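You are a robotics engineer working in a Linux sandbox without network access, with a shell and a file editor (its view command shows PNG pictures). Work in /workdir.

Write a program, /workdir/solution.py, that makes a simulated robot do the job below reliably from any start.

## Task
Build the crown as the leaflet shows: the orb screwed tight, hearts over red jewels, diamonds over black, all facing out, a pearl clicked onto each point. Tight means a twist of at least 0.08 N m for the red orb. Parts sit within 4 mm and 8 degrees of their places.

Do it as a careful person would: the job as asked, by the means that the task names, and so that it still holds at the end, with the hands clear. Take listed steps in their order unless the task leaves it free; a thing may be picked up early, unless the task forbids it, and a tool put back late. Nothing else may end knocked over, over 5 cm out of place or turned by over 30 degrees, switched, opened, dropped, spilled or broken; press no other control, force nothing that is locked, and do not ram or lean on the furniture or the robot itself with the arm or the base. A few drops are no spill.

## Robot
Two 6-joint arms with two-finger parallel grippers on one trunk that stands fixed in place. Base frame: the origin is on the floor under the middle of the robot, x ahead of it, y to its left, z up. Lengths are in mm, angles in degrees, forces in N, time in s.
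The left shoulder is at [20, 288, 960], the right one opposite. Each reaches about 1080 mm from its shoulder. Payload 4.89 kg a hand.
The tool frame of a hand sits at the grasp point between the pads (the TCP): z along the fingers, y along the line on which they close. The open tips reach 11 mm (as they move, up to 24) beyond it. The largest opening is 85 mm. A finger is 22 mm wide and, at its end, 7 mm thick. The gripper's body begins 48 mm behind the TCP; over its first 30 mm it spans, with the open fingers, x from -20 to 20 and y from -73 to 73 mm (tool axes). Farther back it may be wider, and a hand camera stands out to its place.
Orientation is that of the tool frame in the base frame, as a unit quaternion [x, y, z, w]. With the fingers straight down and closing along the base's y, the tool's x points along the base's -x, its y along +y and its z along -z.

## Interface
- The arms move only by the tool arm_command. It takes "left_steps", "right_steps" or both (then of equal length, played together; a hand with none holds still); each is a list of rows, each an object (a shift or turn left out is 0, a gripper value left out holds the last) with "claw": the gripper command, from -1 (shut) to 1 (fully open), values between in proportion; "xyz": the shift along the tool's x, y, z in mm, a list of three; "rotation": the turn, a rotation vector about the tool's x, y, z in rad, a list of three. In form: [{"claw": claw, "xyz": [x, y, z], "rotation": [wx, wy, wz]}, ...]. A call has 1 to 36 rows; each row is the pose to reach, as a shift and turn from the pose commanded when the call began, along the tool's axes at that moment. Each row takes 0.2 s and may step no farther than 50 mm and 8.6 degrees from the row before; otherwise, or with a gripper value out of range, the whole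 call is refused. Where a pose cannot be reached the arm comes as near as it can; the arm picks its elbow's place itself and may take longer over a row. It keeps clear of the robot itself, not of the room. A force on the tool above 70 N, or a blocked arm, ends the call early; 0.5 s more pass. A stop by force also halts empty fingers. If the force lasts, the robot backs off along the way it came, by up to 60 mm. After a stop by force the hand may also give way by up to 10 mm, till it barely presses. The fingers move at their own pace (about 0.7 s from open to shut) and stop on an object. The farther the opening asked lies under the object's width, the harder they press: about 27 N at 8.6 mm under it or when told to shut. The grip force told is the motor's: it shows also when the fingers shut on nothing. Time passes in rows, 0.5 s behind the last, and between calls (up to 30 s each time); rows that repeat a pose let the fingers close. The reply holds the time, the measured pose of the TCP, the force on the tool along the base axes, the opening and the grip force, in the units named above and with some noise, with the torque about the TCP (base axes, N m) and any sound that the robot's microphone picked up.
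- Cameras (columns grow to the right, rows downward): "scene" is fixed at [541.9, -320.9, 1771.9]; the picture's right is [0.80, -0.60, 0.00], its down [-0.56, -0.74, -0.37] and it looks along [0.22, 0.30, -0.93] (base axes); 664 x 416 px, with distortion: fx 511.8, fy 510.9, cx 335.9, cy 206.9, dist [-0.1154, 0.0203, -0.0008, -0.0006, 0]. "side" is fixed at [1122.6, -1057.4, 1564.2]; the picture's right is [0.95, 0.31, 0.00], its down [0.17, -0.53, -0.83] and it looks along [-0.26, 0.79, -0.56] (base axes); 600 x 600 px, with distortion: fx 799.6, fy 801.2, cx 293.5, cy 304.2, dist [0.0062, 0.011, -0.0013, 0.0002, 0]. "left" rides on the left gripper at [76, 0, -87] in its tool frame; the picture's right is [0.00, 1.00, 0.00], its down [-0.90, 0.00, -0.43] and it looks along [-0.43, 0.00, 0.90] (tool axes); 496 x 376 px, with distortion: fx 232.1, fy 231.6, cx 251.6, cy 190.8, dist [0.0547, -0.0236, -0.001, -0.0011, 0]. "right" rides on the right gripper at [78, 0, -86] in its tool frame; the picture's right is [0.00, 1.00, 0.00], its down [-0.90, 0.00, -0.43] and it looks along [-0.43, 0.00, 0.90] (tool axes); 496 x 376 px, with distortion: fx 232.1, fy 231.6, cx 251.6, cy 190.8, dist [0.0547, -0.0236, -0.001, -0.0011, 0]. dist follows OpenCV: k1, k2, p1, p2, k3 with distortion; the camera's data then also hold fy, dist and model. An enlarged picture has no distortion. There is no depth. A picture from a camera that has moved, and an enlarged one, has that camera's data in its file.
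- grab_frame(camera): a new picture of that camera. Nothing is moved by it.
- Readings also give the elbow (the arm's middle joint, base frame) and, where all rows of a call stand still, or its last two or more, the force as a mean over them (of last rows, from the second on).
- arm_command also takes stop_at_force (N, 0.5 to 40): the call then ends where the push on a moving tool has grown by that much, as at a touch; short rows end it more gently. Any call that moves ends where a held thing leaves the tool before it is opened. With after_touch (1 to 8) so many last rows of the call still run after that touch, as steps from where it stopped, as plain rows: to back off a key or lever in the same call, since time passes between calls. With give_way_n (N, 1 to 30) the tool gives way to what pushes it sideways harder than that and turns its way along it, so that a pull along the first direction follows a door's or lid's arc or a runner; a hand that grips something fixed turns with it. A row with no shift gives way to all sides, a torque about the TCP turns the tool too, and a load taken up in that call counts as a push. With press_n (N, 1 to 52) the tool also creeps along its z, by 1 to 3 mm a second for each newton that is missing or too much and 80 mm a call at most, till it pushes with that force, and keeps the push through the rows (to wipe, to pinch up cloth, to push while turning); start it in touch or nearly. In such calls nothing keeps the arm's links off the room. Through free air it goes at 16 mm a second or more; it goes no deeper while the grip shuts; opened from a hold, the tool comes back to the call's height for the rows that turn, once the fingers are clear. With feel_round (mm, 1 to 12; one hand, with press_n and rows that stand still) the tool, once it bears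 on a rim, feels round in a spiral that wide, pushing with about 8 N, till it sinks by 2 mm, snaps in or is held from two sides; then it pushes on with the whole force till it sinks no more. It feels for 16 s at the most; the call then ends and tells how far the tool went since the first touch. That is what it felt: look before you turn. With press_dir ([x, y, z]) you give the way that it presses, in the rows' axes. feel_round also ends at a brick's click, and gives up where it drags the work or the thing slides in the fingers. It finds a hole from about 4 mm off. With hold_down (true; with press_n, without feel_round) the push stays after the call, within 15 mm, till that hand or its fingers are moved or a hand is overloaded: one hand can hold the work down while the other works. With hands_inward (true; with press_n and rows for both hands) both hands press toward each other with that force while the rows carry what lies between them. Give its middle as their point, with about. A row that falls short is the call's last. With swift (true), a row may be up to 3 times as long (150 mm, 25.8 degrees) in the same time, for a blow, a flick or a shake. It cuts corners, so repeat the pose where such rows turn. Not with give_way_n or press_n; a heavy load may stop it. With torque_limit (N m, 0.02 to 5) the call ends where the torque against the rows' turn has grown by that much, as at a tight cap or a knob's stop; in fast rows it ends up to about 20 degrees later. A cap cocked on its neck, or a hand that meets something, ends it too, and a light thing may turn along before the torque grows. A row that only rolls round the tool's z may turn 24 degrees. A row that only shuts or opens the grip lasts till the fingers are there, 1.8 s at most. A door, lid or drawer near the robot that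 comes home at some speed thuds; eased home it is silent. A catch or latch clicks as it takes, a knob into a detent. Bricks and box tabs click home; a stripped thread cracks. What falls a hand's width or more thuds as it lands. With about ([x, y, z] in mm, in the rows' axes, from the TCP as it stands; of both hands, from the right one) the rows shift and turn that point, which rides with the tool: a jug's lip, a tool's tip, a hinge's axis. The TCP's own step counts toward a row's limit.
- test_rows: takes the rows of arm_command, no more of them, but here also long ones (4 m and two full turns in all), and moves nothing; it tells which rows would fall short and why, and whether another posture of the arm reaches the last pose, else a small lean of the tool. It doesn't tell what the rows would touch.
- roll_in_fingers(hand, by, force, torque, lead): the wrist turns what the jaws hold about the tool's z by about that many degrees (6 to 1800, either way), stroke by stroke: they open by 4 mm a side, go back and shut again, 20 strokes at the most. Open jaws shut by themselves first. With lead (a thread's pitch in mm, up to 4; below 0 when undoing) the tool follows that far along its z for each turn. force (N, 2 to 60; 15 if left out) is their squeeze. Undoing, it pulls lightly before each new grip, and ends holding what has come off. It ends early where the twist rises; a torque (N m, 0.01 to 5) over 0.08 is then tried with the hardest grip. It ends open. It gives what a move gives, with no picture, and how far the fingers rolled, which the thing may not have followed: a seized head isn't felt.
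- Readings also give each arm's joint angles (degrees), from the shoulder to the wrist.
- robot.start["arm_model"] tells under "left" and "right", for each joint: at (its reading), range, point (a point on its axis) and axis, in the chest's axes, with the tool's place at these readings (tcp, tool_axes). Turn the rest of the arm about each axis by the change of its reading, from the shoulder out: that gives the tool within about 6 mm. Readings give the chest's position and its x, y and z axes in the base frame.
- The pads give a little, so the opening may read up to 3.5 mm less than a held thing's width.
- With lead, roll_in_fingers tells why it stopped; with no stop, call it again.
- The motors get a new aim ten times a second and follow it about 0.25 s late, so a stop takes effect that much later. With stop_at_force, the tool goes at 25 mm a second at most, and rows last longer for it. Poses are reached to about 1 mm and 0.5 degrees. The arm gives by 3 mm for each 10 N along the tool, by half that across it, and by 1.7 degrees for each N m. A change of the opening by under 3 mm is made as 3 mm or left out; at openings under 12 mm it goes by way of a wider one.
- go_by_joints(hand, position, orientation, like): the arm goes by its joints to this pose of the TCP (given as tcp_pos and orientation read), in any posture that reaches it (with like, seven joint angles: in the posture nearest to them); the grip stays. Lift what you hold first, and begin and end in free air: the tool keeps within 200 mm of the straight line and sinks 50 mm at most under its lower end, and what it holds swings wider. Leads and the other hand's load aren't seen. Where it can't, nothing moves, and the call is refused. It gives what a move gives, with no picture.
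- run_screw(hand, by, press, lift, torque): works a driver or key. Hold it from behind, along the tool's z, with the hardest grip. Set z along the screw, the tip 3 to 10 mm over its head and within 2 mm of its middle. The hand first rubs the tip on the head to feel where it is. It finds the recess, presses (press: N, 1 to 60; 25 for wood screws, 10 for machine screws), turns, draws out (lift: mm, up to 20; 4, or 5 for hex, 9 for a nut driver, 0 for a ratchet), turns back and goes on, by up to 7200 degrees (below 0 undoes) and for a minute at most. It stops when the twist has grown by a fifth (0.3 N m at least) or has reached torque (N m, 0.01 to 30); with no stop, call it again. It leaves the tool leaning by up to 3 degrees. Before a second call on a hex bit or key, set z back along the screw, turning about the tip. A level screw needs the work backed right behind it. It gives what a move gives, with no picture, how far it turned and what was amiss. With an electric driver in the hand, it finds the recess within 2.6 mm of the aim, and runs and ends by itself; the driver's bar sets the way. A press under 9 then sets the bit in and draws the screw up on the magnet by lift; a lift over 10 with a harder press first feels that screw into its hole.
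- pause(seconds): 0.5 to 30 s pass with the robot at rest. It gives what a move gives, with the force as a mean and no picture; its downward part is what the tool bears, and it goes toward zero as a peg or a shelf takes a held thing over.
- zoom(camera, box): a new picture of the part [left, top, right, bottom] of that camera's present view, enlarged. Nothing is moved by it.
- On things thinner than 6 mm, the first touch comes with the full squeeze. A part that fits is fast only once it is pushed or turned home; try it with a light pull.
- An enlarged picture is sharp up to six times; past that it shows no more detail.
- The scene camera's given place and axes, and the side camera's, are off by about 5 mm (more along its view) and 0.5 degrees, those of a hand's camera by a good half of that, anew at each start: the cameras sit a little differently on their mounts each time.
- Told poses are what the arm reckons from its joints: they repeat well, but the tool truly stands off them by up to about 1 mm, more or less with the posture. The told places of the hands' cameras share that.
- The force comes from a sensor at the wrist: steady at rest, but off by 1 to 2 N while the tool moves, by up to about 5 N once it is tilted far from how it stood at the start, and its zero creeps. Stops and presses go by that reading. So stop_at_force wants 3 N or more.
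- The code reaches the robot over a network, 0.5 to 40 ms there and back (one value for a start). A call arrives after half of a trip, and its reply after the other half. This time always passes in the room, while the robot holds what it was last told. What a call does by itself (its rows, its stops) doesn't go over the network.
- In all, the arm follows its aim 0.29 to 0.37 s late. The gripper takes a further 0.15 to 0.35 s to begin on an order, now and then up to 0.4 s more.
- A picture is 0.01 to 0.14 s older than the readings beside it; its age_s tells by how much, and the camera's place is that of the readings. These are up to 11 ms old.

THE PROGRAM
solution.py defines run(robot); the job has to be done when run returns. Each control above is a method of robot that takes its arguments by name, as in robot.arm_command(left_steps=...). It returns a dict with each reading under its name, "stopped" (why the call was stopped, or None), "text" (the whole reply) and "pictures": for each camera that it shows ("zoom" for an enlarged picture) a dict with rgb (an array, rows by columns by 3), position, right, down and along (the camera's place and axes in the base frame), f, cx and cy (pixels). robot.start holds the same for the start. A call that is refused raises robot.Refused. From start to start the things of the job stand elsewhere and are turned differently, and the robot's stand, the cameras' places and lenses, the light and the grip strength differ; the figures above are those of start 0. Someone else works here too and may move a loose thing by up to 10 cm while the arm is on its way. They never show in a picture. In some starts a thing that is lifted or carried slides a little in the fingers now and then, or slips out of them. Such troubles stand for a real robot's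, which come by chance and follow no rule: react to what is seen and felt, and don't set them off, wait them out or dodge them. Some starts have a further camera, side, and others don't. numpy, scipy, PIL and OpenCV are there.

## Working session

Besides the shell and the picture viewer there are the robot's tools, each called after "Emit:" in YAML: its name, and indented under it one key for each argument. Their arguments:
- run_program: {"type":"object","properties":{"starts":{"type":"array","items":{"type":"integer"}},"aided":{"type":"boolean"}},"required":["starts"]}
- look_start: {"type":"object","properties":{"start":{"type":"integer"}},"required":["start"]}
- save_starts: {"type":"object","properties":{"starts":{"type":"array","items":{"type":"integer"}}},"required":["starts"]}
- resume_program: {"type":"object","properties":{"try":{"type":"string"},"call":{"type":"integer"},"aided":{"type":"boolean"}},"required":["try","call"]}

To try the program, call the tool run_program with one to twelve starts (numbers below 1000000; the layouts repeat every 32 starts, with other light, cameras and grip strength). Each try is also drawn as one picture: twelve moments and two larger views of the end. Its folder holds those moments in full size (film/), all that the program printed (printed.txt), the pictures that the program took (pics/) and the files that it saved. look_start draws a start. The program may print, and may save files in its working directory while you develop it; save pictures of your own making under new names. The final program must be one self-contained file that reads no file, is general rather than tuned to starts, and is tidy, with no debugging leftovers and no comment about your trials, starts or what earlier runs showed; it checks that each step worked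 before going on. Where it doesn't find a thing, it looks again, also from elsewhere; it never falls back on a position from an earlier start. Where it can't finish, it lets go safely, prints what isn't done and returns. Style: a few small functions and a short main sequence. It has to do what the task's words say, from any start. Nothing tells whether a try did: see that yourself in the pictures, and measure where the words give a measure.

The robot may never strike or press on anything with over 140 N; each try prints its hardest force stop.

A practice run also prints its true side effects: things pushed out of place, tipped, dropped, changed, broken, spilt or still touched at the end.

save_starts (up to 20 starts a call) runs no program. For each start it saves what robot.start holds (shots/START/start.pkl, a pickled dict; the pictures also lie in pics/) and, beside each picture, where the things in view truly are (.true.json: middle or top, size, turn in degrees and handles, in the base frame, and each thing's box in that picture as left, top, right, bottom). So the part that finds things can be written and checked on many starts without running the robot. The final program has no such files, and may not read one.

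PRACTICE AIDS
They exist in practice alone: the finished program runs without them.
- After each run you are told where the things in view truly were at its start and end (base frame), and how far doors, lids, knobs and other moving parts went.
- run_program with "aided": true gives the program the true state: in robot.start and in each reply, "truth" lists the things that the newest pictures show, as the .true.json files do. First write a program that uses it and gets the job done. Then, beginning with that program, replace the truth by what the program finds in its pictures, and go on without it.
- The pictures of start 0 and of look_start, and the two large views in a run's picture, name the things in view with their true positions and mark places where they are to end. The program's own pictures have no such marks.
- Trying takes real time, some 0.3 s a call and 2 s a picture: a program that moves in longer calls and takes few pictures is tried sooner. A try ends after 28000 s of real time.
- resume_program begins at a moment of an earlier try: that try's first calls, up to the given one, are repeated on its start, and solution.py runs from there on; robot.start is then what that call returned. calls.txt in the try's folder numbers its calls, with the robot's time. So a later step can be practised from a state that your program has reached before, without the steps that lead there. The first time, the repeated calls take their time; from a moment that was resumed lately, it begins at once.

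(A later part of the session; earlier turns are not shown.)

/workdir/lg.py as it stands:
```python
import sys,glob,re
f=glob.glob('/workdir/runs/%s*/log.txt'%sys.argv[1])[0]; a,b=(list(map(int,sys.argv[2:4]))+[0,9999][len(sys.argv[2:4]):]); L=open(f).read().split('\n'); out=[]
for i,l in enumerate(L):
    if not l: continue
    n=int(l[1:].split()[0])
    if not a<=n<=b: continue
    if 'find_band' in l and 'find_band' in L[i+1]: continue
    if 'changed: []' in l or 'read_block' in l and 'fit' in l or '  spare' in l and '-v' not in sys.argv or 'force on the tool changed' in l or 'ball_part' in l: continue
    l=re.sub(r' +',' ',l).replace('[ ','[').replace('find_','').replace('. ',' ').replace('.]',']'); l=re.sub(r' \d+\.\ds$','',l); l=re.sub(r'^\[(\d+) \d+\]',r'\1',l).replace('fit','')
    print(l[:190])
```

```bash
cd /workdir; cat src/g_bench.py src/h_plan.py
```

```text
class Bench:
    """The two hands, and what is known of the things on the table."""

    def __init__(self, robot):
        self.robot, self.hands = robot, [Hand(robot, "left"), Hand(robot, "right")]
        self.things, self.band, self.home, self.tight = [], None, None, False
        self.clutter, self.open_places, self.scene_error = np.zeros((1, 3)), np.zeros((0, 3)), np.zeros(3)
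        self.earlier, self.counts = None, collections.Counter()  # of the last look at the table that missed nothing

    def is_mounted(self, thing):
        faces_out = thing.local[:2, 0] @ thing.local[:2, 3] > 0
        return thing.rides_on(self.band) and (faces_out or thing.kind not in HEIGHT)

    def mounted(self, *kinds):
        return [thing for thing in self.things if thing.kind in kinds and self.is_mounted(thing)]

    def spare(self, *kinds):
        return [thing for thing in self.things if thing.kind in kinds and not self.is_mounted(thing)]

    def held(self):
        return [hand.held for hand in self.hands if hand.held]

    def obstacles(self, *without):
        return np.vstack([self.clutter] + [thing.cloud() for thing in self.things
                                           if thing not in without and thing.parent not in self.hands])

    def go(self, hand, goal, opening=None):
        """Sends one hand to the goal, with the other out of its way."""
        self.hands[self.hands[0] is hand].park(self.obstacles())
        hand.travel(goal, self.obstacles(), opening)

    def park(self):
        for hand in self.hands:
            hand.park(self.obstacles())

    def recover(self):
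        """After a mishap: lifts the hands straight up, forgets a load that is gone, and doubts where things stand."""
        for hand in self.hands:
            if hand.held and hand.width < 2:
                self.things.remove(hand.held)
                hand.held = None
            with contextlib.suppress(Trouble, self.robot.Refused):
                hand.move(within_reach(hand.side, raised(hand.aim, np.clip(1000 - hand.aim[2, 3], 0, 120))), step=15)
        if len(self.mounted(*HEIGHT)) < 6 and not self.held():
            for block in self.spare("block"):
                block.seen = False

    def note(self, picture):
        """Takes in the things that a picture of the table shows; returns them."""
        found = []
        for thing in spot_things(picture):
            if thing.kind in RADIUS and any(norm(np.subtract(*picture.project(np.array([thing.spot, place(other.pose)])))) < 8
                                            for other in self.things if other.kind == thing.kind and other.parent):
                continue
            gaps = {other: norm(other.spot - thing.spot)
                    for other in self.things if other.kind == thing.kind and not other.parent and other not in found}
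            known = min(gaps, key=gaps.get, default=None)
            if known is None or gaps[known] > (8 if thing.kind in RADIUS else 150):
                self.things.append(thing)
                known = thing
            elif gaps[known] > 8:
                turn = wrap(azimuth(thing.pose[:3, 0]) - azimuth(known.pose[:3, 0]), 180) * (thing.kind == "block")
                known.pose, known.seen = shift(*(thing.spot - known.spot)) @ known.pose @ yaw(turn), False
            known.spot = thing.spot
            found.append(known)
        return found

    def overview(self):
        """Takes in the scene camera's picture of the table, with the arms out of the way; returns it."""
        self.park()
        picture = Picture(self.robot.grab_frame(camera="scene")["pictures"]["scene"])
        picture.view = shift(*self.scene_error) @ picture.view
        found = self.note(picture)
        self.things = [thing for thing in self.things if thing in found or thing.parent or thing.kind not in KIT]
        self.clutter, self.open_places = spot_clutter(picture, self.things)
        return picture

    def survey(self):
        """Looks over the table, then closely at whatever is new, has moved or is missing."""
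        if self.band is None:
            self.meet_band()
        picture = self.overview()
        if not self.band.seen:
            self.inspect_band()
        for thing in self.spare("block") + self.mounted(*HEIGHT):
            if not thing.seen:
                (self.inspect_block if thing.kind == "block" else self.inspect_point)(thing)
        counts = collections.Counter(thing.kind for thing in self.things) & collections.Counter(KIT)
        for kind in self.counts - counts:
            self.find_stray(kind, picture)
        if not self.counts - counts:
            self.earlier, self.counts = picture, counts

    def meet_band(self):
        """The first close look at the band also shows by how much the scene camera is off."""
        self.overview()
        for hand in self.hands:
            hand.calibrate()
        if not self.spare("band"):
            self.search("band")
        band = self.spare("band")[0]
        self.inspect_band(band)
        shown, share = fit(self.overview(), band.pose, MODELS["band"], (10, 10, 0.1, 0.1, 0.1, 0.1), tries=30)
        self.scene_error = (place(band.pose) - place(shown)) * [1, 1, 0] * (share > 0.2)
        self.band, self.home, self.things = band, place(levelled(band.pose)), [band]
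        band.spot = band.spot + self.scene_error

    def find_stray(self, kind, picture):
        """Looks closely, from up to three sides, at the place where a missing part seems to have fallen."""
        guesses = spot_stray(picture, self.earlier, kind, self.things)
        for headings in (range(-40, 41, 20), range(50, 111, 20), range(-110, -49, 20)) if guesses else ():
            with contextlib.suppress(Trouble):
                stray = Thing(kind, guesses[0])
                hand = self.view(carry(stray.pose, [0, 0, 20]), headings, 15)
                find_ball(hand, stray) if kind in RADIUS else find_fallen(hand, stray, guesses, self.things)
                self.things.append(stray)
                self.clutter, self.open_places = spot_clutter(picture, self.things)
                return

    def search(self, kind):
        """Looks for a thing that the scene camera does not show, with the hands' cameras."""
        for x, y in ((800, 0), (750, 250), (750, -250), (550, 0), (950, -150)):
            with contextlib.suppress(Trouble):
                hand = self.view(np.array([x, y, TABLE + 80]), range(-60, 61, 20), 10)
                self.note(Picture(self.robot.grab_frame(camera=hand.name)["pictures"][hand.name]))
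            if self.spare(kind):
                return
        raise Trouble(f"no {kind} is to be seen")

    def view(self, target, headings, slant):
        """Brings an empty hand's camera to look at the target, at some slant from the vertical."""
        cloud, options = self.obstacles(), []
        for hand, heading, extra in itertools.product(self.hands, headings, (0, 10)):
            tool = pointing(heading, slant + extra - 20)
            eye = target - 250 * pointing(heading, slant + extra)[:3, 2]
            tool = shift(*(eye - place(tool @ hand.mount))) @ tool
            if not hand.held and clearance(hand.side, tool, 85, cloud) > 20:
                options.append((min(ease(hand.side, tool), 100) - extra - 0.02 * norm(target - shoulder(hand.side)), hand, tool))
        if not options:
            raise Trouble("there is no room to look from")
        _, hand, tool = max(options, key=lambda option: option[0])
        self.go(hand, within_reach(hand.side, tool), 85)
        return hand

    def inspect_band(self, band=None):
        band = band or self.band
        hand = self.view(carry(band.pose, [0, 0, RIM]), range(-45, 46, 15), 48)
        picture = find_band(hand, band, self.mounted("orb", *HEIGHT), 10)
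        if not self.mounted(*HEIGHT):
            read_jewels(picture, band)
        band.seen = True

    def inspect_block(self, block):
        heading = wrap(azimuth(block.pose[:3, 0]), 180)
        hand = self.view(carry(block.pose, [0, 0, 30]), [heading + turn for turn in (-35, 35, 145, 215)], 40)
        picture = hand.look(carry(block.pose, np.r_[SHAPES["block"][0], box([-BLOCK_PITCH, BLOCK_PITCH], [0], [112])]), 12)
        settle_on(picture, block, (5, 5, 0.2, 0.1, 0.1, 3), 0.2)
        block.pose = levelled(block.pose)
        self.things = [thing for thing in self.things if thing.parent is not block] + read_block(picture, block)
        block.seen = True

    def inspect_point(self, point):
        """Looks from elsewhere for a point that was let go in the band, and counts it as fallen if it does not show."""
        heading = azimuth(point.pose[:3, 0])
        hand = self.view(carry(point.pose, [0, 0, 30]), [heading + turn for turn in (-30, 0, 30, 150, 180, 210)], 45)
        try:
            find_point(hand, point, 0.36)
        except Trouble:
            self.things.remove(point)


# ---------------------------------------------------------------- choosing grips

OPENING = {"heart": 18.0, "diamond": 18.0, "orb": 48.0, "pearl": 32.0}
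ENTRY = {"heart": TAB, "diamond": TAB, "orb": STUD - WASHER, "pearl": PIN}  # how deep a part goes into or onto its seat
BACK = shift(z=-40)

Move = collections.namedtuple("Move", "value hand thing grip seat")


def point_grips(point):
    """The plate is pinched from aslant, beside the collar, with the camera above looking down along it."""
    for face, tilt in itertools.product((90, -90), (30, 40, 50) if point.kind == "heart" else (20, 25, 15)):
        sin, cos = np.sin(np.radians(tilt)), np.cos(np.radians(tilt))
        height = 31 if point.kind == "heart" else 9 + 11 * sin
        aside = max(0, (21 - (HEIGHT[point.kind] - 9 - height) * sin) / cos)
        tool = yaw(face) @ shift(aside, 0, height) @ pointing(0, -tilt) @ shift(z=-fingertip(4))
        yield abs(tilt - (30 if point.kind == "heart" else 20)) / 100, point.pose @ tool


def fallen_grips(point, to_mount):
    """A fallen point is pinched with a corner of the pads: by collar or tab, or to be mounted by the collar, tab to camera."""
    holds = list(itertools.product((collar(point.kind), (0, 0, -13)), (1, -1)))
    for (site, way), tilt in itertools.product(holds[:1] if to_mount else holds, (55, 45, 35, 20, 0, -20, -35, -45)):
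        margin = 5 / (abs(np.sin(np.radians(tilt))) + np.cos(np.radians(tilt)))
        offset = shift((11 - margin) * np.sign(tilt or -way * site[2]), 0, margin - fingertip(14))
        tool = shift(*carry(point.pose, site)) @ pointing(azimuth(way * point.pose[:3, 2]), -tilt) @ offset
        yield 0.2 * (site[2] > 0) + abs(abs(tilt) - 35) / 200 + 0.1 * (tilt < 0), tool


def ball_grips(ball):
    """A ball is pinched square to its axis, best with the camera on the side of its foot; at a pinch, end to end."""
    size, asides = RADIUS[ball.kind], (0,) if lean(ball.pose) < 20 or ball.kind == "orb" else (0, 7, -7)
    for heading, tilt, aside in itertools.product(range(0, 360, 10), (15, 30, 38, 45, 0, -15, -30, -45, -55), asides):
        tool = shift(*place(ball.pose)) @ pointing(heading, tilt) @ shift(aside, 0, 3 + size / 3 - fingertip(2 * size))
        x, y, z = ball.pose[:3, 2] @ tool[:3, :3]
        lift, hold = max(0, 1.5 - headroom(tool, 2 * size)), np.degrees(np.arctan2(-x, -z))
        if abs(y) < 0.3 and lift < (1.5 if aside else 4):
            yield abs(hold - 15) / 150 + 0.3 * (hold < -1) + abs(y) + abs(aside) / 10, raised(tool, lift)
        elif abs(y) > 0.985 and lift < 4 and not aside:
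            yield 1, raised(tool, lift) @ shift(y=y * (size - FOOT[ball.kind] - 1) / 2)


def grips(thing, to_mount):
    if thing.kind in RADIUS:
        return ball_grips(thing)
    return fallen_grips(thing, to_mount) if fallen(thing) else point_grips(thing)


def opening_for(thing):
    return 24.0 if fallen(thing) else OPENING[thing.kind]


def rating(hand, tool, opening, cloud):
    """How much room the hand has to come to this pose and to leave it: 1 is plenty, below 0 too little."""
    room = min((ease(hand.side, tool, tool @ BACK, raised(tool, 35)) - 1) / 12, (lean(tool) - 123) / 2, 1)
    for pose in (tool, tool @ BACK):
        if room > 0:
            room = min(room, (clearance(hand.side, pose, opening, cloud) - 2) / 8)
    return room


def free_seats(bench, kind):
    """The places on the crown that still want a part of this kind; a ball may sit there at any turn."""
    band = bench.band
    if kind in HEIGHT:
        seats = [Thing(kind, slot_pose(band.pose, index), band) for index in range(kind == "diamond", 6, 2)]
    elif kind == "orb":
        seats = [Thing(kind, band.pose @ shift(z=WASHER + FOOT[kind]), band)]
    else:
        seats = [Thing(kind, point.pose @ shift(z=HEIGHT[point.kind] - PIN + FOOT[kind]), point)
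                 for point in bench.mounted("diamond") + bench.mounted("heart")]
    seats = [seat for seat in seats if all(norm(place(seat.pose) - place(part.pose)) > 20 for part in bench.mounted(kind))]
    return [Thing(kind, seat.pose @ yaw(turn), seat.parent) for seat in seats
            for turn in (range(0, 360, 20) if kind in RADIUS else [0])]


def in_sight(hand, tool, seat, cloud):
    """How clear a view the camera has of the pin that a pearl is meant for, on the scale of the ratings."""
    ray = np.linspace(place(raised(tool, PIN + 14) @ hand.mount), carry(seat.pose, [0, 0, -FOOT["pearl"]]), 21)[:16]
    return (min(norm(cloud - spot, axis=1).min() for spot in ray) - 5) / 5


def best_seat(hand, grip, seats, cloud):
    """The seat that leaves a hand with this grip most room, and its rating."""
    best = (0, None)
    for seat in sorted(seats, key=lambda seat: -ease(hand.side, seat.pose @ grip)):
        room = rating(hand, raised(seat.pose @ grip, 6 * fallen(seat)), opening_for(seat), cloud) if best[0] < 1 else 0
        if room > best[0] and seat.kind == "pearl" and seat.parent:
            room = min(room, in_sight(hand, seat.pose @ grip, seat, cloud))
        best = max(best, (room, seat), key=lambda pair: pair[0])
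    return best


def best_move(bench, things, seats):
    """The best way to take one of the things to one of the seats, or None."""
    picks, best = [], None
    for thing in things:
        cloud = bench.obstacles(thing)
        if thing.parent in bench.hands:
            picks.append((1, 0, thing.parent, thing, inv(thing.local), cloud))
            continue
        for hand, (cost, tool) in itertools.product(bench.hands, grips(thing, seats[0].parent is not None)):
            cost += 0.001 * norm(place(tool) - shoulder(hand.side)) + 0.001 * abs(posture(hand.side, tool)[1])
            room = rating(hand, raised(tool, 6 * fallen(thing)), opening_for(thing), cloud)
            picks.append((room, cost, hand, thing, inv(thing.pose) @ tool, cloud))
    for room, cost, hand, thing, grip, cloud in sorted(picks, key=lambda pick: pick[1] - pick[0]):
        if room > 0 and (best is None or room - cost > best.value + 0.1):
            seat_room, seat = best_seat(hand, grip, seats, cloud)
            if seat and (best is None or min(room, seat_room) - cost > best.value):
                best = Move(min(room, seat_room) - cost, hand, thing, grip, seat)
    return best


def awkward_ball(bench):
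    """A ball that rests on something, or a pearl that no hand could reach once all points stand on the band; or None."""
    crown = [seat.cloud() for kind in HEIGHT for seat in free_seats(bench, kind)]
    for ball in bench.spare(*RADIUS):
        if lean(ball.pose) > 170:
            return ball
        if crown and ball.kind == "pearl":
            cloud = np.vstack([bench.obstacles(ball, *bench.spare(*HEIGHT))] + crown)
            if not any(rating(hand, tool, OPENING["pearl"], cloud) > 0.2 for _, tool in ball_grips(ball) for hand in bench.hands):
                return ball
    return None


def arc(tool, middle, turn, slide=(0, 0, 0)):
    """Rows that take the tool clockwise round the vertical through the middle, which may slide meanwhile."""
    return [shift(*(middle + np.multiply(part, slide))) @ yaw(-part * turn) @ inv(shift(*middle)) @ tool
            for part in np.linspace(0, 1, int((turn + 2 * norm(slide)) / 8) + 2)]


def orb_grip(bench, turn, slide):
    """An empty hand and its grip, in the orb's frame, from which it can move the mounted orb that far; or None."""
    orb, options = bench.mounted("orb")[0], []
    middle, cloud = place(orb.pose), bench.obstacles(orb)
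    for hand, tilt, heading in itertools.product(bench.hands, (0, 12, 24, 36), range(0, 360, 10)):
        tool = shift(*middle) @ pointing(heading, tilt) @ shift(z=-15)
        way = arc(tool, middle, turn, slide)
        room = 0 if hand.held else min(ease(hand.side, *way[::3], way[-1]) / 12, 1)
        if room > 0 and posture(hand.side, tool)[1] - turn > -ROLL_LIMIT:
            room = min(room, rating(hand, tool, 42, cloud), rating(hand, way[-1], 42, bench.clutter))
            if room > 0:
                options.append((room - tilt / 100, hand, inv(shift(*middle)) @ tool))
    return max(options, key=lambda option: option[0])[1:] if options else None
```

```bash
cd /workdir; cat src/i_steps.py
```

```text
# ---------------------------------------------------------------- the steps

def check_hold(bench, hand):
    thing = hand.held
    if hand.width < 2:
        hand.held = None
        bench.things.remove(thing)
        raise Trouble(f"the {thing.kind} is not in the fingers")


def take(bench, move):
    """Picks the thing up, unless a close look shows it standing otherwise than the move supposed."""
    hand, thing, expected, is_point = move.hand, move.thing, move.thing.pose, move.thing.kind in HEIGHT
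    bench.go(hand, within_reach(hand.side, raised(expected @ move.grip @ BACK, 25 * is_point)), opening_for(thing))
    (find_point if is_point else find_ball)(hand, thing)
    if norm(place(thing.pose) - place(expected)) > 12 or lean(inv(expected) @ thing.pose) > 10:
        return False
    tool = thing.pose @ move.grip if is_point else shift(*(place(thing.pose) - place(expected))) @ expected @ move.grip
    if fallen(thing):
        hand.move(raised(tool, 12))
        hand.move(raised(tool, -3), step=3, stop_at_force=5)
        blocked, tool = hand.pose[2, 3] > tool[2, 3] + 5.5, hand.pose
    else:
        hand.move(tool @ BACK)
        blocked = hand.move(tool, step=8, stop_at_force=8)
    if blocked:
        hand.move(tool @ BACK)
        raise Trouble(f"the fingers meet something on their way to the {thing.kind}")
    hand.grip(0)
    hand.held, thing.parent, thing.local = thing, hand, inv(tool if is_point else hand.pose) @ thing.pose
    check_hold(bench, hand)
    hand.move(raised(tool, 35), step=12)
    if is_point:
        hand.move(within_reach(hand.side, raised(tool, 70)), step=20)
    check_hold(bench, hand)
    return True


def release(hand, parent):
    thing, hand.held = hand.held, None
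    thing.attach(parent)
    hand.grip(max(OPENING[thing.kind], hand.width + 7))
    hand.move(hand.aim @ BACK, step=15)


def open_spots(bench, near):
    """Some open places on the table, those first that suit both arms and lie near the given place."""
    return sorted(bench.open_places, key=lambda spot: max(norm(spot - shoulder(side)) for side in (1, -1))
                  + 0.3 * norm(spot - near))[:40:5]


def lay_down(bench, hand, tool):
    """Lowers the held thing toward this pose of the tool till it touches, and lets go."""
    bench.go(hand, raised(tool, 25))
    check_hold(bench, hand)
    hand.move(raised(tool, -1.5), step=4, stop_at_force=4)
    release(hand, None)


def put_aside(bench, hand):
    """Lays the held thing on an open place, whichever way up it is."""
    for spot in open_spots(bench, place(hand.pose)):
        tool = shift(*spot) @ shift(z=24 + 90 * (hand.held.kind in HEIGHT)) @ pointing(0, 0)
        if rating(hand, tool, OPENING[hand.held.kind], bench.obstacles()) > 0:
            lowest = carry(tool @ hand.held.local, CLOUDS[hand.held.kind])[:, 2].min() - TABLE
            return lay_down(bench, hand, raised(tool, -min(lowest, headroom(tool, hand.width))))
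    raise Trouble(f"there is no room to put the {hand.held.kind} down")


def rests(kind):
    """The ways to leave a part on the table that make it easier to pick up, the best first."""
    if kind in HEIGHT:
        return [[shift(z=3) @ flat(heading) @ shift(z=-30) for heading in headings]
                for headings in ((180, 160, 200), (135, 225), (90, 270), (45, 315, 0))]
    return [[shift(z=FOOT[kind]) @ yaw(turn) for turn in range(0, 360, 20)],
            [shift(z=RADIUS[kind]) @ yaw(turn) @ pitch(LYING[kind]) @ yaw(roll) for turn in (150, 180, 210) for roll in (0, -15, 15)]]


def rearrange(bench, thing):
    """Moves a loose part to an open place, turned as well as the hand can manage; tells whether there was a way."""
    plans = itertools.product(rests(thing.kind), open_spots(bench, place(thing.pose))) if lean(thing.pose) < 170 else ()
    for poses, spot in plans:
        if move := best_move(bench, [thing], [Thing(thing.kind, shift(*spot) @ pose) for pose in poses]):
            if move.hand.held or take(bench, move):
                lay_down(bench, move.hand, move.seat.pose @ inv(thing.local))
            return True
    move = best_move(bench, [thing], [thing])
    if move and (move.hand.held or take(bench, move)):
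        put_aside(bench, move.hand)
    return move is not None


def grip_orb(bench, turns, slide=(0, 0, 0)):
    """Puts open fingers round the mounted orb, for the first of these turns that a hand can make in one stroke."""
    orb = bench.mounted("orb")[0]
    for turn in turns:
        if hold := orb_grip(bench, turn, slide):
            hand, grip = hold
            bench.go(hand, shift(*place(orb.pose)) @ grip @ BACK, 42)
            find_band(hand, bench.band, bench.mounted("orb", *HEIGHT), 3)
            hand.move(shift(*place(orb.pose)) @ grip, step=12)
            return turn, hand, hand.aim, place(orb.pose)
    raise Trouble("the orb cannot be reached for turning")


def move_crown(bench, turns, slide=(0, 0, 0)):
    """Moves the crown over the table by its orb; it is only ever turned the way that tightens the orb."""
    band, (turn, hand, tool, middle) = bench.band, grip_orb(bench, turns, slide)
    hand.grip(0)
    band.seen = False
    hand.follow(arc(tool, middle, turn, slide))
    band.pose, band.spot = shift(*slide) @ band.pose @ yaw(-turn), band.spot + slide
    hand.grip(42)
    hand.move(hand.aim @ BACK)
    bench.inspect_band()


def value_with(bench, band_pose, parts, seats):
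    """The value that the best move would have if the band stood at this pose."""
    start, bench.band.pose = bench.band.pose, band_pose
    move = best_move(bench, parts, seats)
    bench.band.pose = start
    return move.value if move else -np.inf


def turn_crown(bench, parts, seats, least):
    """Turns the crown till a move of one of the parts has at least this value; tells whether there was such a turn."""
    values = {}
    for turn in range(15, 360, 15) if bench.tight and parts else ():
        if (value := value_with(bench, bench.band.pose @ yaw(-turn), parts, seats)) > least:
            values[turn] = value - turn / 300
        elif values:
            break
    if values:
        move_crown(bench, range(max(values, key=values.get), 0, -15))
    return bool(values)


def make_room(bench, parts):
    """Slides the crown a little away from a part that it hems in; tells whether that was of use."""
    band, options = bench.band, []
    others = bench.obstacles(*[thing for thing in bench.things if thing.rides_on(band)])
    for heading in range(0, 360, 30) if bench.tight else ():
        goal = bench.home + 42 * yaw(heading)[:3, 0]
        if norm(others[:, :2] - goal[:2], axis=1).min() > 95:
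            slide = goal - place(band.pose)
            options += [(value_with(bench, shift(*slide) @ band.pose @ yaw(-turn), [part], [part]), turn, slide)
                        for part in parts for turn in (0, 30, 60)]
    value, turn, slide = max(options, key=lambda option: option[0], default=(-np.inf, 0, 0))
    if value > -np.inf:
        move_crown(bench, [turn], slide)
    return value > -np.inf


def screw_orb(bench):
    """Turns the orb down, pressing the band onto the table meanwhile, till it resists well over 0.08 N m."""
    turn, hand, tool, middle = grip_orb(bench, (300, 240, 180, 130, 90, 60))
    bench.band.seen, stiff = False, False
    for _ in range(2000 // turn):
        hand.grip(0)
        if abs(hand.width - 29) > 3:
            break
        if stiff:
            idle = hand.torque[2]
            for angle in range(4, 50, 4):
                hand.follow([raised(arc(tool, middle, angle)[-1], -5)] * 2)
                bench.tight = hand.torque[2] - idle > 0.2
                if bench.tight:
                    break
            stiff = False
        else:
            stiff = hand.follow([raised(pose, -3) for pose in arc(tool, middle, turn)], torque_limit=0.2)
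        hand.grip(42)
        if bench.tight:
            break
        hand.move(tool)
    hand.move(raised(hand.aim, 5) @ BACK, step=15)
    if not bench.tight:
        raise Trouble("the orb does not get tight")


def line_up(bench, hand, seat):
    """Holds the part over its seat, by what the hand's camera shows of both; returns the tool's pose at the seat.

    Returns None if part or seat is so far from where it was thought to be that the move must be planned anew.
    """
    thing = hand.held
    planned, aside = seat.pose @ inv(thing.local), shift(25 if thing.kind in HEIGHT and not hangs(thing) else 0)
    bench.go(hand, within_reach(hand.side, raised(seat.pose @ aside @ inv(thing.local), ENTRY[thing.kind] + 14)))
    check_hold(bench, hand)
    find_held(hand)
    if thing.kind == "pearl":
        find_pin(hand, seat.parent)
    else:
        find_band(hand, bench.band, bench.mounted("orb", *HEIGHT) + [thing], 2)
    tool = seat.pose @ inv(thing.local)
    if differs(tool, planned, 7, 6):
        return None
    hand.move(raised(tool, ENTRY[thing.kind] + 4), step=20)
    return tool


def probe(hand, tool, seat):
    """Dabs a hanging point at and round its slot, too lightly to swing it; returns the tool's pose where the tab went in."""
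    for x, y in ((0, 0), (2, 0), (-2, 0), (0, 2), (0, -2), (4, 0), (-4, 0)):
        aim = shift(*(seat.pose[:3, :2] @ (x, y))) @ tool
        hand.move(raised(aim, TAB + 4), step=6)
        if not hand.move(raised(aim, TAB - 6), step=2, stop_at_force=4):
            return aim
    return None


def lower(hand, tool, seat):
    """Lowers the held part into or onto its seat, feeling for the way where it stalls; tells whether it is home."""
    thing, hand.clicked = hand.held, False
    stalled = tool[2, 3] + {"orb": 7, "pearl": 3}.get(thing.kind, 4)
    if hangs(thing) and (tool := probe(hand, tool, seat)) is None:
        return False
    hand.move(raised(tool, -2), step=3, stop_at_force=12)
    if hand.pose[2, 3] > stalled and not hangs(thing):
        hand.feel(9)
    home = hand.pose[2, 3] < stalled and hand.width > 2
    if thing.kind == "pearl":
        return hand.clicked or home and click(hand, shift(*(place(hand.pose) - place(tool))[:2]) @ tool)
    return home


def click(hand, tool):
    """Pushes a pearl down on its pin till it clicks, unless it is driven sideways or slides up the pads."""
    idle = hand.force
    for depth in range(7, 29, 3):
        if hand.clicked or norm((hand.force - idle) * [3, 3, 1]) > 30 or hand.pose[2, 3] < tool[2, 3] - 11:
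            break
        hand.follow([raised(tool, -depth)] * 2)
    hand.move(raised(hand.pose, 1), step=6)
    return hand.clicked


def put_on(bench, hand, seat):
    """Brings the held part home and lets go of it; tells whether that has worked."""
    thing, tool, had_fallen = hand.held, line_up(bench, hand, seat), hangs(hand.held)
    if tool is None:
        return False
    if not lower(hand, tool, seat):
        check_hold(bench, hand)
        hand.move(raised(hand.pose, tool[2, 3] - hand.pose[2, 3] + ENTRY[thing.kind] + 18), step=8)
        if thing.kind == "pearl":
            put_aside(bench, hand)
        return False
    release(hand, seat.parent)
    thing.pose = seat.pose
    if thing.kind in HEIGHT:
        picture = find_point(hand, thing, 0.36)
        if had_fallen and shows_back(picture, thing.pose):
            thing.pose = thing.pose @ yaw(180)
    return True


def add_part(bench, parts, choosy):
    """Puts one of the parts on the crown, or does what has to come before that; tells whether there was a way."""
    for _ in range(8):
        parts, seats = bench.held() or parts, free_seats(bench, parts[0].kind)
        ready = [part for part in parts if part.parent or part.kind in HEIGHT or lean(part.pose) < 20]
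        move = best_move(bench, ready, seats)
        if (move is None or choosy and move.value < -0.35) and turn_crown(bench, ready, seats, move.value + 0.3 if move else -9):
            return True
        if move is None:
            loose = [part for part in parts if part.parent is None]
            return any(rearrange(bench, part) for part in bench.held() or loose) or make_room(bench, loose)
        if not move.hand.held:
            take(bench, move)
        elif put_on(bench, move.hand, move.seat):
            return True
    return False


def jobs_left(bench):
    """What remains to be done, in the leaflet's order."""
    missing = {kind: [kind] * (count - len(bench.mounted(kind))) for kind, count in KIT.items()}
    return missing["orb"] + ["screw"] * (not bench.tight) + missing["heart"] + missing["diamond"] + missing["pearl"]


def do_next_step(bench, tries):
    bench.survey()
    job = jobs_left(bench)[0]
    for thing in bench.held():
        if thing.kind != job or tries % 4 == 3:
            return put_aside(bench, thing.parent)
    if tries < 4 and not bench.held() and (ball := awkward_ball(bench)) and rearrange(bench, ball):
        return
    if job == "screw":
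        return screw_orb(bench)
    if not bench.spare(job):
        bench.search(job)
    astray = [part for part in bench.spare(job) if job in HEIGHT and part.parent in (None, bench.band)]
    if not any(add_part(bench, parts, choosy=tries < 2) for parts in (astray, bench.spare(job)) if parts):
        raise Trouble(f"no {job} can be brought to the crown")


def clear_away(bench):
    """Puts down whatever a hand still holds, and takes the arms back."""
    for hand in bench.hands:
        with contextlib.suppress(Trouble, bench.robot.Refused):
            if hand.held:
                put_aside(bench, hand)
            hand.park(bench.obstacles())


def run(robot):
    bench, tries, fewest = Bench(robot), 0, np.inf
    while (jobs := jobs_left(bench)) and tries < 12:
        tries, fewest = (0, len(jobs)) if len(jobs) < fewest else (tries + 1, fewest)
        try:
            do_next_step(bench, tries)
        except (Trouble, robot.Refused) as trouble:
            print("Trouble:", trouble)
            bench.recover()
    clear_away(bench)
    print("Not done: " + ", ".join(jobs) if jobs else "The crown is built.")
```

```bash
cd /workdir; cat harness.py; cat x_drop.py; cat state.py; cat vf.py; cat ed.py; python3 lg.py 029_start148 0 140
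```

```text
# ======== DEV HARNESS
import pickle, time, traceback, base64, zlib
np.set_printoptions(linewidth=220, suppress=True, precision=1)
DEV = dict(n=0, calls=0, t=0.0, truth=[], last={}, pic=None)
NAMES = {'band': 'crown band', 'pearl': 'pearl', 'orb': 'red orb', 'block': 'slotted block', 'heart': 'tall heart point', 'diamond': 'short diamond point'}
MID = {'band': 36.5, 'block': 13.5, 'heart': 32.25, 'diamond': 21.25, 'orb': -4.4, 'pearl': -1}
_print = print
def log(*a): _print('[%d %.0f]' % (DEV['calls'], DEV['t']), *a, file=open('log.txt', 'a'), flush=True)
def print(*a): log('PRINT', *a); _print(*a)
class Spy:
    def __init__(s, robot): s._r = robot; s.start = robot.start; s.Refused = robot.Refused
    def __getattr__(s, name):
        def call(**kw):
            r = getattr(s._r, name)(**kw); DEV['calls'] += 1; DEV['t'] = r.get('t', DEV['t'])
            if r.get('pictures'):
                DEV['truth'] = r.get('truth') or []; DEV['pic'] = list(r['pictures'].values())[0]
                if kw.get('camera') == 'scene':
                    pickle.dump((DEV['pic'], DEV['truth']), open('scene%03d.pkl' % DEV['calls'], 'wb'))
                    now = [t for t in DEV['truth']]
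                    if DEV['last']:
                        log('  changed:', [(t['name'][-11:], [int(v) for v in t['centre']], int(t['yaw']), t['tilt']) for t in now if not any(o['name'] == t['name'] and norm(np.subtract(o['centre'], t['centre'])) < 4 and abs(wrap(o['yaw'] - t['yaw'])) < 8 for o in DEV['last'])])
                    DEV['last'] = now
            extra = [l for l in r['text'].split('\n') if l.startswith(('heard', 'stopped')) or 'out of reach' in l]
            if extra: log('  !', [e[:130] for e in extra])
            return r
        return call
def versus(kind, pose):
    if kind not in NAMES: return ''
    c = carry(pose, [0, 0, MID[kind]]); T = [t for t in DEV['truth'] if t['name'] == NAMES[kind]]
    if not T: return 'no truth'
    t = min(T, key=lambda t: norm(t['centre'] - c)); a = azimuth(pose[:3, 0])
    dy = {'band': wrap(a - t['yaw'] - 30, 120), 'block': wrap(a - t['yaw'] + 90, 180), 'heart': wrap(a - t['yaw'] + 90), 'diamond': wrap(a - t['yaw'] + 90)}.get(kind, 0)
    return 'err %s dyaw %.1f lean %.1f/%d' % (c - t['centre'], dy, lean(pose), t['tilt'])
_fit = fit
def fit(picture, pose, model, spread, pivot=(0, 0, 0), tries=8):
    t0 = time.process_time(); out, share = _fit(picture, pose, model, spread, pivot, tries)
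    if DEV.get('quiet') is not None:
        DEV['quiet'].append(share); return out, share
    full = next((k for k, m in MODELS.items() if m is model), 'part'); kind = full.split()[-1]
    if traceback.extract_stack()[-2].name in ('find_ball', '<listcomp>', '<dictcomp>', '<genexpr>', 'read_block'): return out, share
    DEV['n'] += 1
    stack = [f.name for f in traceback.extract_stack()[:-1] if f.name.startswith(('find_', 'inspect_', 'calib', 'read_'))]
    d = inv(pose @ shift(*pivot)) @ out @ shift(*pivot)
    name = 'fit%03d_%s_%s' % (DEV['n'], stack[-1] if stack else '', kind)
    pickle.dump(dict(data=DEV['pic'], view=picture.view, pose=pose, out=out, kind=full, spread=spread, pivot=pivot, tries=tries, truth=DEV['truth'], share=share, hidden=picture.hidden), open(name + '.pkl', 'wb'))
    log('   ', name, 'q %.2f' % share, 'd', place(d), rotvec(d), versus(kind, out), '%.1fs' % (time.process_time() - t0))
    return out, share
def traced(name, show=lambda *a, **k: '', after=lambda r, *a, **k: None):
    f = globals()[name]
    def g(*a, **k):
        log(name, show(*a, **k)); t0 = time.process_time(); r = f(*a, **k); x = after(r, *a, **k)
        if x is not None: log('  ->', x, '%.1fs' % (time.process_time() - t0))
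        return r
    globals()[name] = g
def tellmove(m):
    if not m: return 'none'
    P, Q = m.thing.pose @ m.grip, m.seat.pose @ m.grip
    return '%.2f %s %s at %s tilt %.0f roll %.0f -> %s tilt %.0f roll %.0f' % (m.value, m.hand.name, m.thing.kind, place(m.thing.pose), 180 - lean(P), posture(m.hand.side, P)[1], place(m.seat.pose), 180 - lean(Q), posture(m.hand.side, Q)[1])
traced('take', lambda b, m: tellmove(m), lambda r, b, m: (r, m.hand.width))
traced('put_on', lambda b, h, s: '%s %s' % (s.kind, place(s.pose)), lambda r, *a: r)
for _n in ('turn_crown', 'make_room', 'screw_orb', 'rearrange', 'lay_down', 'put_aside'): traced(_n)
traced('spot_stray', lambda p, e, k, t: k, lambda r, *a: [(place(p), round(azimuth(p[:3, 2]))) for p in r])
traced('read_block', after=lambda r, *a: [(t.kind, round(azimuth(t.pose[:3, 0]))) for t in r])
def logged(name):
    f = globals()[name]
    def g(hand, thing, *more):
        DEV['n'] += 1; DEV['quiet'] = []; d = dict(pose=thing.pose, kind=('whole ' if thing.kind in HEIGHT else '') + thing.kind, hand=hand.pose, width=hand.width, mount=hand.mount, share=0)
        try: return f(hand, thing, *more)
        finally:
            d.update(out=thing.pose, data=DEV['pic'], view=hand.lens.view, truth=DEV['truth'], share=max(DEV['quiet'][thing.kind in RADIUS:], default=0), shares=DEV['quiet']); DEV['quiet'] = None; n = 'fit%03d_%s_%s' % (DEV['n'], name, thing.kind)
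            pickle.dump(d, open(n + '.pkl', 'wb')); log('   ', n, 'q %.2f' % d['share'], versus(thing.kind, thing.pose))
    globals()[name] = g
logged('find_ball'); logged('find_fallen')
_follow = Hand.follow
def follow(self, poses, opening=None, **limits):
    r = _follow(self, poses, opening, **limits)
    if limits or len(poses) == 2 and poses[0] is poses[1]:
        log('    touch' if limits else '    step', r, 'off', place(self.pose) - place(poses[-1]), 'F', self.force, 'Tz', self.torque[2], 'w', self.width)
    return r
Hand.follow = follow
_feel = Hand.feel
def feel(self, force):
    z = self.pose[2, 3]; _feel(self, force); log('    FEEL dz %.1f' % (self.pose[2, 3] - z), 'F', self.force, 'w', self.width)
Hand.feel = feel
def held_logged(name):
    f = globals()[name]
    def g(hand):
        thing = hand.held; DEV['n'] += 1; DEV['quiet'] = []; d = dict(pose=thing.pose, kind={'find_held_point': 'held ', 'find_hanging_point': 'whole '}.get(name, '') + thing.kind, hand=hand.pose, width=hand.width, mount=hand.mount)
        try: return f(hand)
        finally:
            d.update(out=thing.pose, data=DEV['pic'], view=hand.lens.view, truth=DEV['truth'], share=max(DEV['quiet'], default=0)); n = 'fit%03d_%s_%s' % (DEV['n'], name, thing.kind); s = inv(d['pose']) @ thing.pose
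            pickle.dump(d, open(n + '.pkl', 'wb')); log('   ', n, 'q %.2f' % d['share'], 'd', place(s), rotvec(s), versus(thing.kind, thing.pose), 'SLIDE' if differs(s, np.eye(4), 5, 6) else ''); DEV['quiet'] = None
    globals()[name] = g
held_logged('find_held_point'); held_logged('find_held_ball'); held_logged('find_hanging_point')
_survey = Bench.survey
def snapshot(self):
    r = self.robot; self.robot = None
    for h in self.hands: h.robot = None; h.lens.rgb = np.zeros(h.lens.rgb.shape, np.uint8)
    state = dict(bench={k: v for k, v in vars(self).items() if k not in ('hands', 'things', 'band', 'earlier')}, earlier=self.earlier and {**vars(self.earlier), 'rgb': self.earlier.rgb.round().astype(np.uint8)}, band=self.things.index(self.band) if self.band else None,
                 hands=[{k: v for k, v in vars(h).items() if k not in ('held', 'lens')} for h in self.hands], lens=[vars(h.lens) for h in self.hands],
                 things=[{**vars(t), 'parent': None if t.parent is None else (self.things + self.hands).index(t.parent)} for t in self.things])
    self.robot = r
    for h in self.hands: h.robot = r
    return zlib.compress(pickle.dumps(state))
def restore(robot, blob):
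    s = pickle.loads(zlib.decompress(blob)); b = Bench.__new__(Bench); vars(b).update(s['bench']); b.robot = robot
    b.hands = [Hand.__new__(Hand) for _ in range(2)]; b.things = [Thing.__new__(Thing) for _ in s['things']]
    for h, v, l in zip(b.hands, s['hands'], s['lens']):
        vars(h).update(v); h.robot = robot; h.held = None; h.lens = Picture.__new__(Picture); vars(h.lens).update(l)
    for t, v in zip(b.things, s['things']):
        vars(t).update(v); t.parent = None if v['parent'] is None else (b.things + b.hands)[v['parent']]
        if t.parent in b.hands: t.parent.held = t
    b.earlier = None
    if not hasattr(b, "home") and s["band"] is not None: b.home = place(b.things[s['band']].pose)
    if s.get('earlier'): b.earlier = Picture.__new__(Picture); vars(b.earlier).update(s['earlier']); b.earlier.rgb = b.earlier.rgb.astype(np.float32)
    b.band = None if s['band'] is None else b.things[s['band']]
    return b
def survey(self):
    open('state%03d.bin' % DEV['calls'], 'wb').write(snapshot(self))
    log('== survey; left:', ' '.join(j[0] for j in jobs_left(self)))
    _survey(self)
    log('  spare', [(t.kind[0], *place(t.pose)[:2].astype(int).tolist()) for t in self.spare('orb', 'pearl')], len(self.clutter))
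Bench.survey = survey
_run = run
def run(robot):
    global Bench
    robot = Spy(robot)
    if RESUMES:
        RESUME = RESUMES[min(RESUMES, key=lambda t: abs(t - robot.start['t']))]
        DEV['calls'] = RESUME[0]; b = restore(robot, base64.b64decode(RESUME[1])); Bench = lambda r: b
        Hand.calibrate = lambda s: None
    _run(robot)
    robot.grab_frame(camera='scene')
# forced drops: PLAN maps a kind to the numbers of the takes after which the fingers let go on the way
PLAN = globals().get('PLAN', {'heart': 1, 'diamond': 1, 'pearl': 0, 'orb': 0}); STOP = globals().get('STOP', 'pearl')
_travel = Hand.travel; _fol = Hand.follow
def travel(self, goal, cloud, opening=None):
    t = self.held
    if t and 'rng' not in DEV:
        DEV['rng'] = rng = np.random.default_rng(int(self.robot.start['pictures']['scene']['rgb'].sum()) % 10000)
        DEV['plan'] = {k: set(rng.choice(KIT[k], n, replace=False).tolist()) for k, n in PLAN.items()}; log('plan', DEV['plan'])
    if t and not getattr(t, 'carried', False) and (t.kind in RADIUS or abs(t.local[1, 0]) > 0.8):
        t.carried = True; k = len(DEV['bench'].mounted(t.kind))
        if k in DEV['plan'][t.kind]:
            DEV['plan'][t.kind].remove(k); DEV['drop'] = DEV['rng'].uniform(*globals().get('PART', (0.05, 0.55)))
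    _travel(self, goal, cloud, opening)
def follow2(self, poses, opening=None, **limits):
    if DEV.get('drop') and self.held:
        n = max(1, int(len(poses) * DEV.pop('drop'))); _fol(self, poses[:n]); _fol(self, [self.aim], self.width + 6); _fol(self, [self.aim] * 3, 0)
        log('FORCED DROP', self.held.kind, place(self.held.pose)); raise Trouble('forced drop')
    return _fol(self, poses, opening, **limits)
Hand.travel, Hand.follow = travel, follow2
_jobs = jobs_left
def jobs_left(bench):
    DEV['bench'] = bench
    return [j for j in _jobs(bench) if j != STOP]
from dev import *
import zlib,re
src=open('/workdir/harness.py').read()
exec(src[src.index('def restore'):src.index('def survey')])
def state(run,call=None):
    fs=sorted(glob.glob('/workdir/runs/%s*/state*.bin'%run)); f=fs[-1] if call is None else [x for x in fs if int(re.findall(r'(\d+)\.bin',x)[0])>=call][0]
    return restore(None,open(f,'rb').read())
def plot(b,extra=(),f='/workdir/v/a.png',mid=None,ext=300,sc=1.5):
    mid=place(b.band.pose) if mid is None else mid; n=int(2*ext*sc); im=np.zeros((n,n,3),np.uint8)
    def put(c,col):
        for p in c[np.argsort(c[:,2])]:
            cv2.circle(im,(int((mid[1]-p[1]+ext)*sc),int((mid[0]-p[0]+ext)*sc)),1,tuple(int(v*np.clip(.35+(p[2]-740)/120,0,1)) for v in col),-1)
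    put(b.clutter,(255,80,80)); put(b.open_places,(0,160,0))
    for t in b.things: put(t.cloud(),(255,255,0) if t.kind in HEIGHT else (255,255,255))
    for c in extra: put(c,(0,255,255))
    return im
from dev import *
# usage: vf.py RUN n n n ...   shows the fits (cyan: result; magenta: start guess if -g)
def getfit(run,n):
    f=glob.glob('/workdir/runs/%s*/fit%03d_*.pkl'%(run,int(n)))[0]; d=load(f); p=Picture(d['data']); p.view=d['view']; p.hidden=d.get('hidden',p.hidden); d['pic']=p; d['name']=os.path.basename(f); return d
def show(d,size=480,guess=False,pose=None,none=False):
    p=d['pic']; sc=size/max(p.rgb.shape[:2]); m=MODELS.get(d['kind']) or MODELS['pearl'][:1]
    im=cv2.resize(np.clip(p.rgb*1.3,0,255).astype(np.uint8),None,fx=sc,fy=sc,interpolation=cv2.INTER_AREA if sc<1 else cv2.INTER_CUBIC)
    if guess: draw(p,d['pose'],m,sc,col=(255,0,255),im=im)
    if not none: draw(p,d['out'] if pose is None else pose,m,sc,im=im)
    cv2.putText(im,d['name'][3:-4]+' %.2f'%d['share'],(2,12),0,.4,(255,255,255)); return im
def sheet(ims,cols=3,f='/workdir/v/a.png'):
    H=max(i.shape[0] for i in ims); W=max(i.shape[1] for i in ims); rows=(len(ims)+cols-1)//cols
    out=np.zeros((rows*H,min(cols,len(ims))*W,3),np.uint8)
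    for k,i in enumerate(ims): out[k//cols*H:k//cols*H+i.shape[0],k%cols*W:k%cols*W+i.shape[1]]=i
    cv2.imwrite(f,out[...,::-1])
if __name__=='__main__':
    a=[x for x in sys.argv[2:] if x[0]!='-']; size=next((int(x[2:]) for x in sys.argv if x.startswith('-s')),420)
    sheet([show(getfit(sys.argv[1],n),size,'-g' in sys.argv,none='-n' in sys.argv) for n in a],max(1,1300//size))
import re,glob
def path(f): return glob.glob('/workdir/src/%s_*.py'%f)[0] if len(f)==1 else f
def sub(f,a,b,n=1):
    f=path(f); s=open(f).read()
    if s.count(a)==0 or n==1 and s.count(a)>1: print('!! SKIPPED (%d found):'%s.count(a),a[:70]); return
    open(f,'w').write(s.replace(a,b))
def fn(f,name,new):
    f=path(f); s=open(f).read()
    m=re.search(r'^( *)def %s\(.*\n(?:(?:\1 +.*|)\n)*'%name,s,re.M)
    if not m: print('!! NO FUNCTION',name); open('/workdir/lost_%s.txt'%name,'w').write(new); return
    old=m.group(0); tail=old[len(old.rstrip('\n')):]
    open(f,'w').write(s[:m.start()]+(new.strip('\n')+tail if new.strip() else '')+s[m.end():])
0 == survey; left: o s h h h d d d p p p p p p
4 001_calibrate_pads q 0.91 d [-0.2 0.7 -2 ] [0.1 -0.1 -0.1]
5 002_calibrate_pads q 0.62 d [5.5 0.8 -5 ] [-0 -0.1 0 ]
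8 004_band_band q 0.75 d [-0 0 0.1] [0 -0 -0.2] err [-3 1.2 6.6] dyaw 59.9 lean 0.2/0
11 005__band q 0.30 d [-5.1 -7.3 -0 ] [-0 -0 -0] err [4 -4.5 6.7] dyaw -0.1 lean 0.2/0
15 006_inspect_block_block q 0.54 d [-2.8 4.4 -0.1] [-0 -0 3.7] err [0.4 -1.6 0.4] dyaw -0.3 lean 0.0/0
15 read_block 
15 -> [('heart', 180), ('diamond', 180), ('heart', 180)]
27 turn_crown 
27 take -0.76 right orb at [706 -244 754.9] tilt 15 roll -157 -> [832.9 -58.9 833.4] tilt 15 roll -0
30 007_ball_orb q 0.59 err [0.9 -0.3 6.1] dyaw 0.0 lean 83.9/83
30 -> (False, 48.0)
30 turn_crown 
30 rearrange 
30 make_room 
30 PRINT Trouble: no orb can be brought to the crown
32 == survey; left: o s h h h d d d p p p p p p
38 009_band_band q 0.74 d [0 0.1 0.1] [0 -0 0] err [-2.9 1.2 6.7] dyaw -0.1 lean 0.2/0
43 010_inspect_block_block q 0.54 d [0.2 0.1 -0.1] [-0 -0 -0.2] err [0.2 -1.7 0.4] dyaw -0.4 lean 0.0/0
43 read_block 
43 -> [('heart', 180), ('diamond', 180), ('heart', 180)]
48 011_inspect_block_block q 0.64 d [-8.1 3.2 -0 ] [-0 0 1.4] err [-0.4 -2.3 0.5] dyaw -0.6 lean 0.0/0
48 read_block 
48 -> [('heart', 173), ('diamond', 173), ('diamond', 173)]
58 take -0.34 right orb at [704 -244 754.9] tilt 30 roll 44 -> [833 -58.9 833.5] tilt 30 roll -80
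61 012_ball_orb q 0.75 err [1.8 3.3 5.8] dyaw 0.0 lean 82.2/83
61 -> (False, 48.4)
61 turn_crown 
61 rearrange 
61 make_room 
61 PRINT Trouble: no orb can be brought to the crown
63 == survey; left: o s h h h d d d p p p p p p
68 014_band_band q 0.73 d [0.1 0.1 0.1] [-0 -0 0] err [-2.9 1.2 6.5] dyaw -0.1 lean 0.2/0
73 015_inspect_block_block q 0.55 d [-0.2 -0.3 -0.1] [-0 -0 -0] err [0.4 -1.5 0.4] dyaw -0.4 lean 0.0/0
73 read_block 
73 -> [('heart', 180), ('diamond', 180), ('heart', 180)]
78 016_inspect_block_block q 0.65 d [0.7 -0.3 -0 ] [-0 0 0.1] err [-1 -2 0.5] dyaw -0.5 lean 0.0/0
78 read_block 
78 -> [('heart', 174), ('diamond', 174), ('diamond', 174)]
88 take -0.30 right orb at [706 -244 754.9] tilt 30 roll -153 -> [832.9 -56.9 833.3] tilt 30 roll 10
91 017_ball_orb q 0.48 err [8.7 2.8 3.2] dyaw 0.0 lean 0.0/83
93 touch False off [-0.1 0.6 0.5] F [0.5 -1.4 1.4] Tz -0.14 w 48.4
95 -> (True, 27.6)
95 put_on orb [832.9 -56.9 833.3]
95 plan {'heart': {1}, 'diamond': {2}, 'pearl': {1, 2}, 'orb': {0}}
97 ! ['heard: thud']
98 FORCED DROP orb [742.2 -194 900.3]
98 PRINT Trouble: forced drop
100 == survey; left: o s h h h d d d p p p p p p
103 changed: [('red orb', [793, -173, 754], -101, 83)]
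106 019_band_band q 0.74 d [0 0.1 0.1] [-0 -0 0] err [-2.7 1 6.7] dyaw -0.1 lean 0.2/0
111 020_inspect_block_block q 0.55 d [0.2 0.4 -0.1] [-0 -0 0] err [0.1 -1.9 0.4] dyaw -0.4 lean 0.0/0
111 read_block 
111 -> [('heart', 180), ('diamond', 180), ('heart', 180)]
116 021_inspect_block_block q 0.66 d [-0.2 -0.2 -0 ] [-0 0 -0] err [-0.8 -1.8 0.5] dyaw -0.5 lean 0.0/0
116 read_block 
116 -> [('heart', 173), ('diamond', 173), ('diamond', 173)]
119 take -0.18 right orb at [796 -178 754.9] tilt 0 roll 72 -> [829.1 -63 833.5] tilt 0 roll -50
121 022_ball_orb q 0.44 err [4.7 0.9 4.2] dyaw 0.0 lean 0.0/83
123 touch False off [-0.4 -0.6 -0.4] F [-0.1 -0.4 0.7] Tz 0.0 w 48.4
125 -> (True, 40.5)
125 put_on orb [829.1 -63 833.5]
127 023_held_ball_orb q 0.07 d [-0.2 0 -0 ] [-0 0 0] err [-1.8 1.6 4.5] dyaw 0.0 lean 0.2/83 
128 024_band_band q 0.84 d [12.9 -7.3 6.6] [0 -0.1 -0 ] err [-0.4 -0.7 7.1] dyaw -0.1 lean 0.1/0
128 -> False
128 put_on orb [837.7 -50.8 833.9]
130 025_held_ball_orb q 0.12 d [0 0 0] [0 0 0] err [-2.2 1.2 4.3] dyaw 0.0 lean 0.2/83 
131 026_band_band q 0.84 d [-0.1 0.3 7 ] [0.2 -0.1 -0 ] err [-0.7 -0.7 7.5] dyaw -0.1 lean 0.2/0
133 touch False off [-0.2 0.2 2.8] F [-1 -1 4.5] Tz -0.01 w 40.5
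135 -> True
135 == survey; left: s h h h d d d p p p p p p
138 changed: [('red orb', [863, -115, 789], 121, 118)]
```

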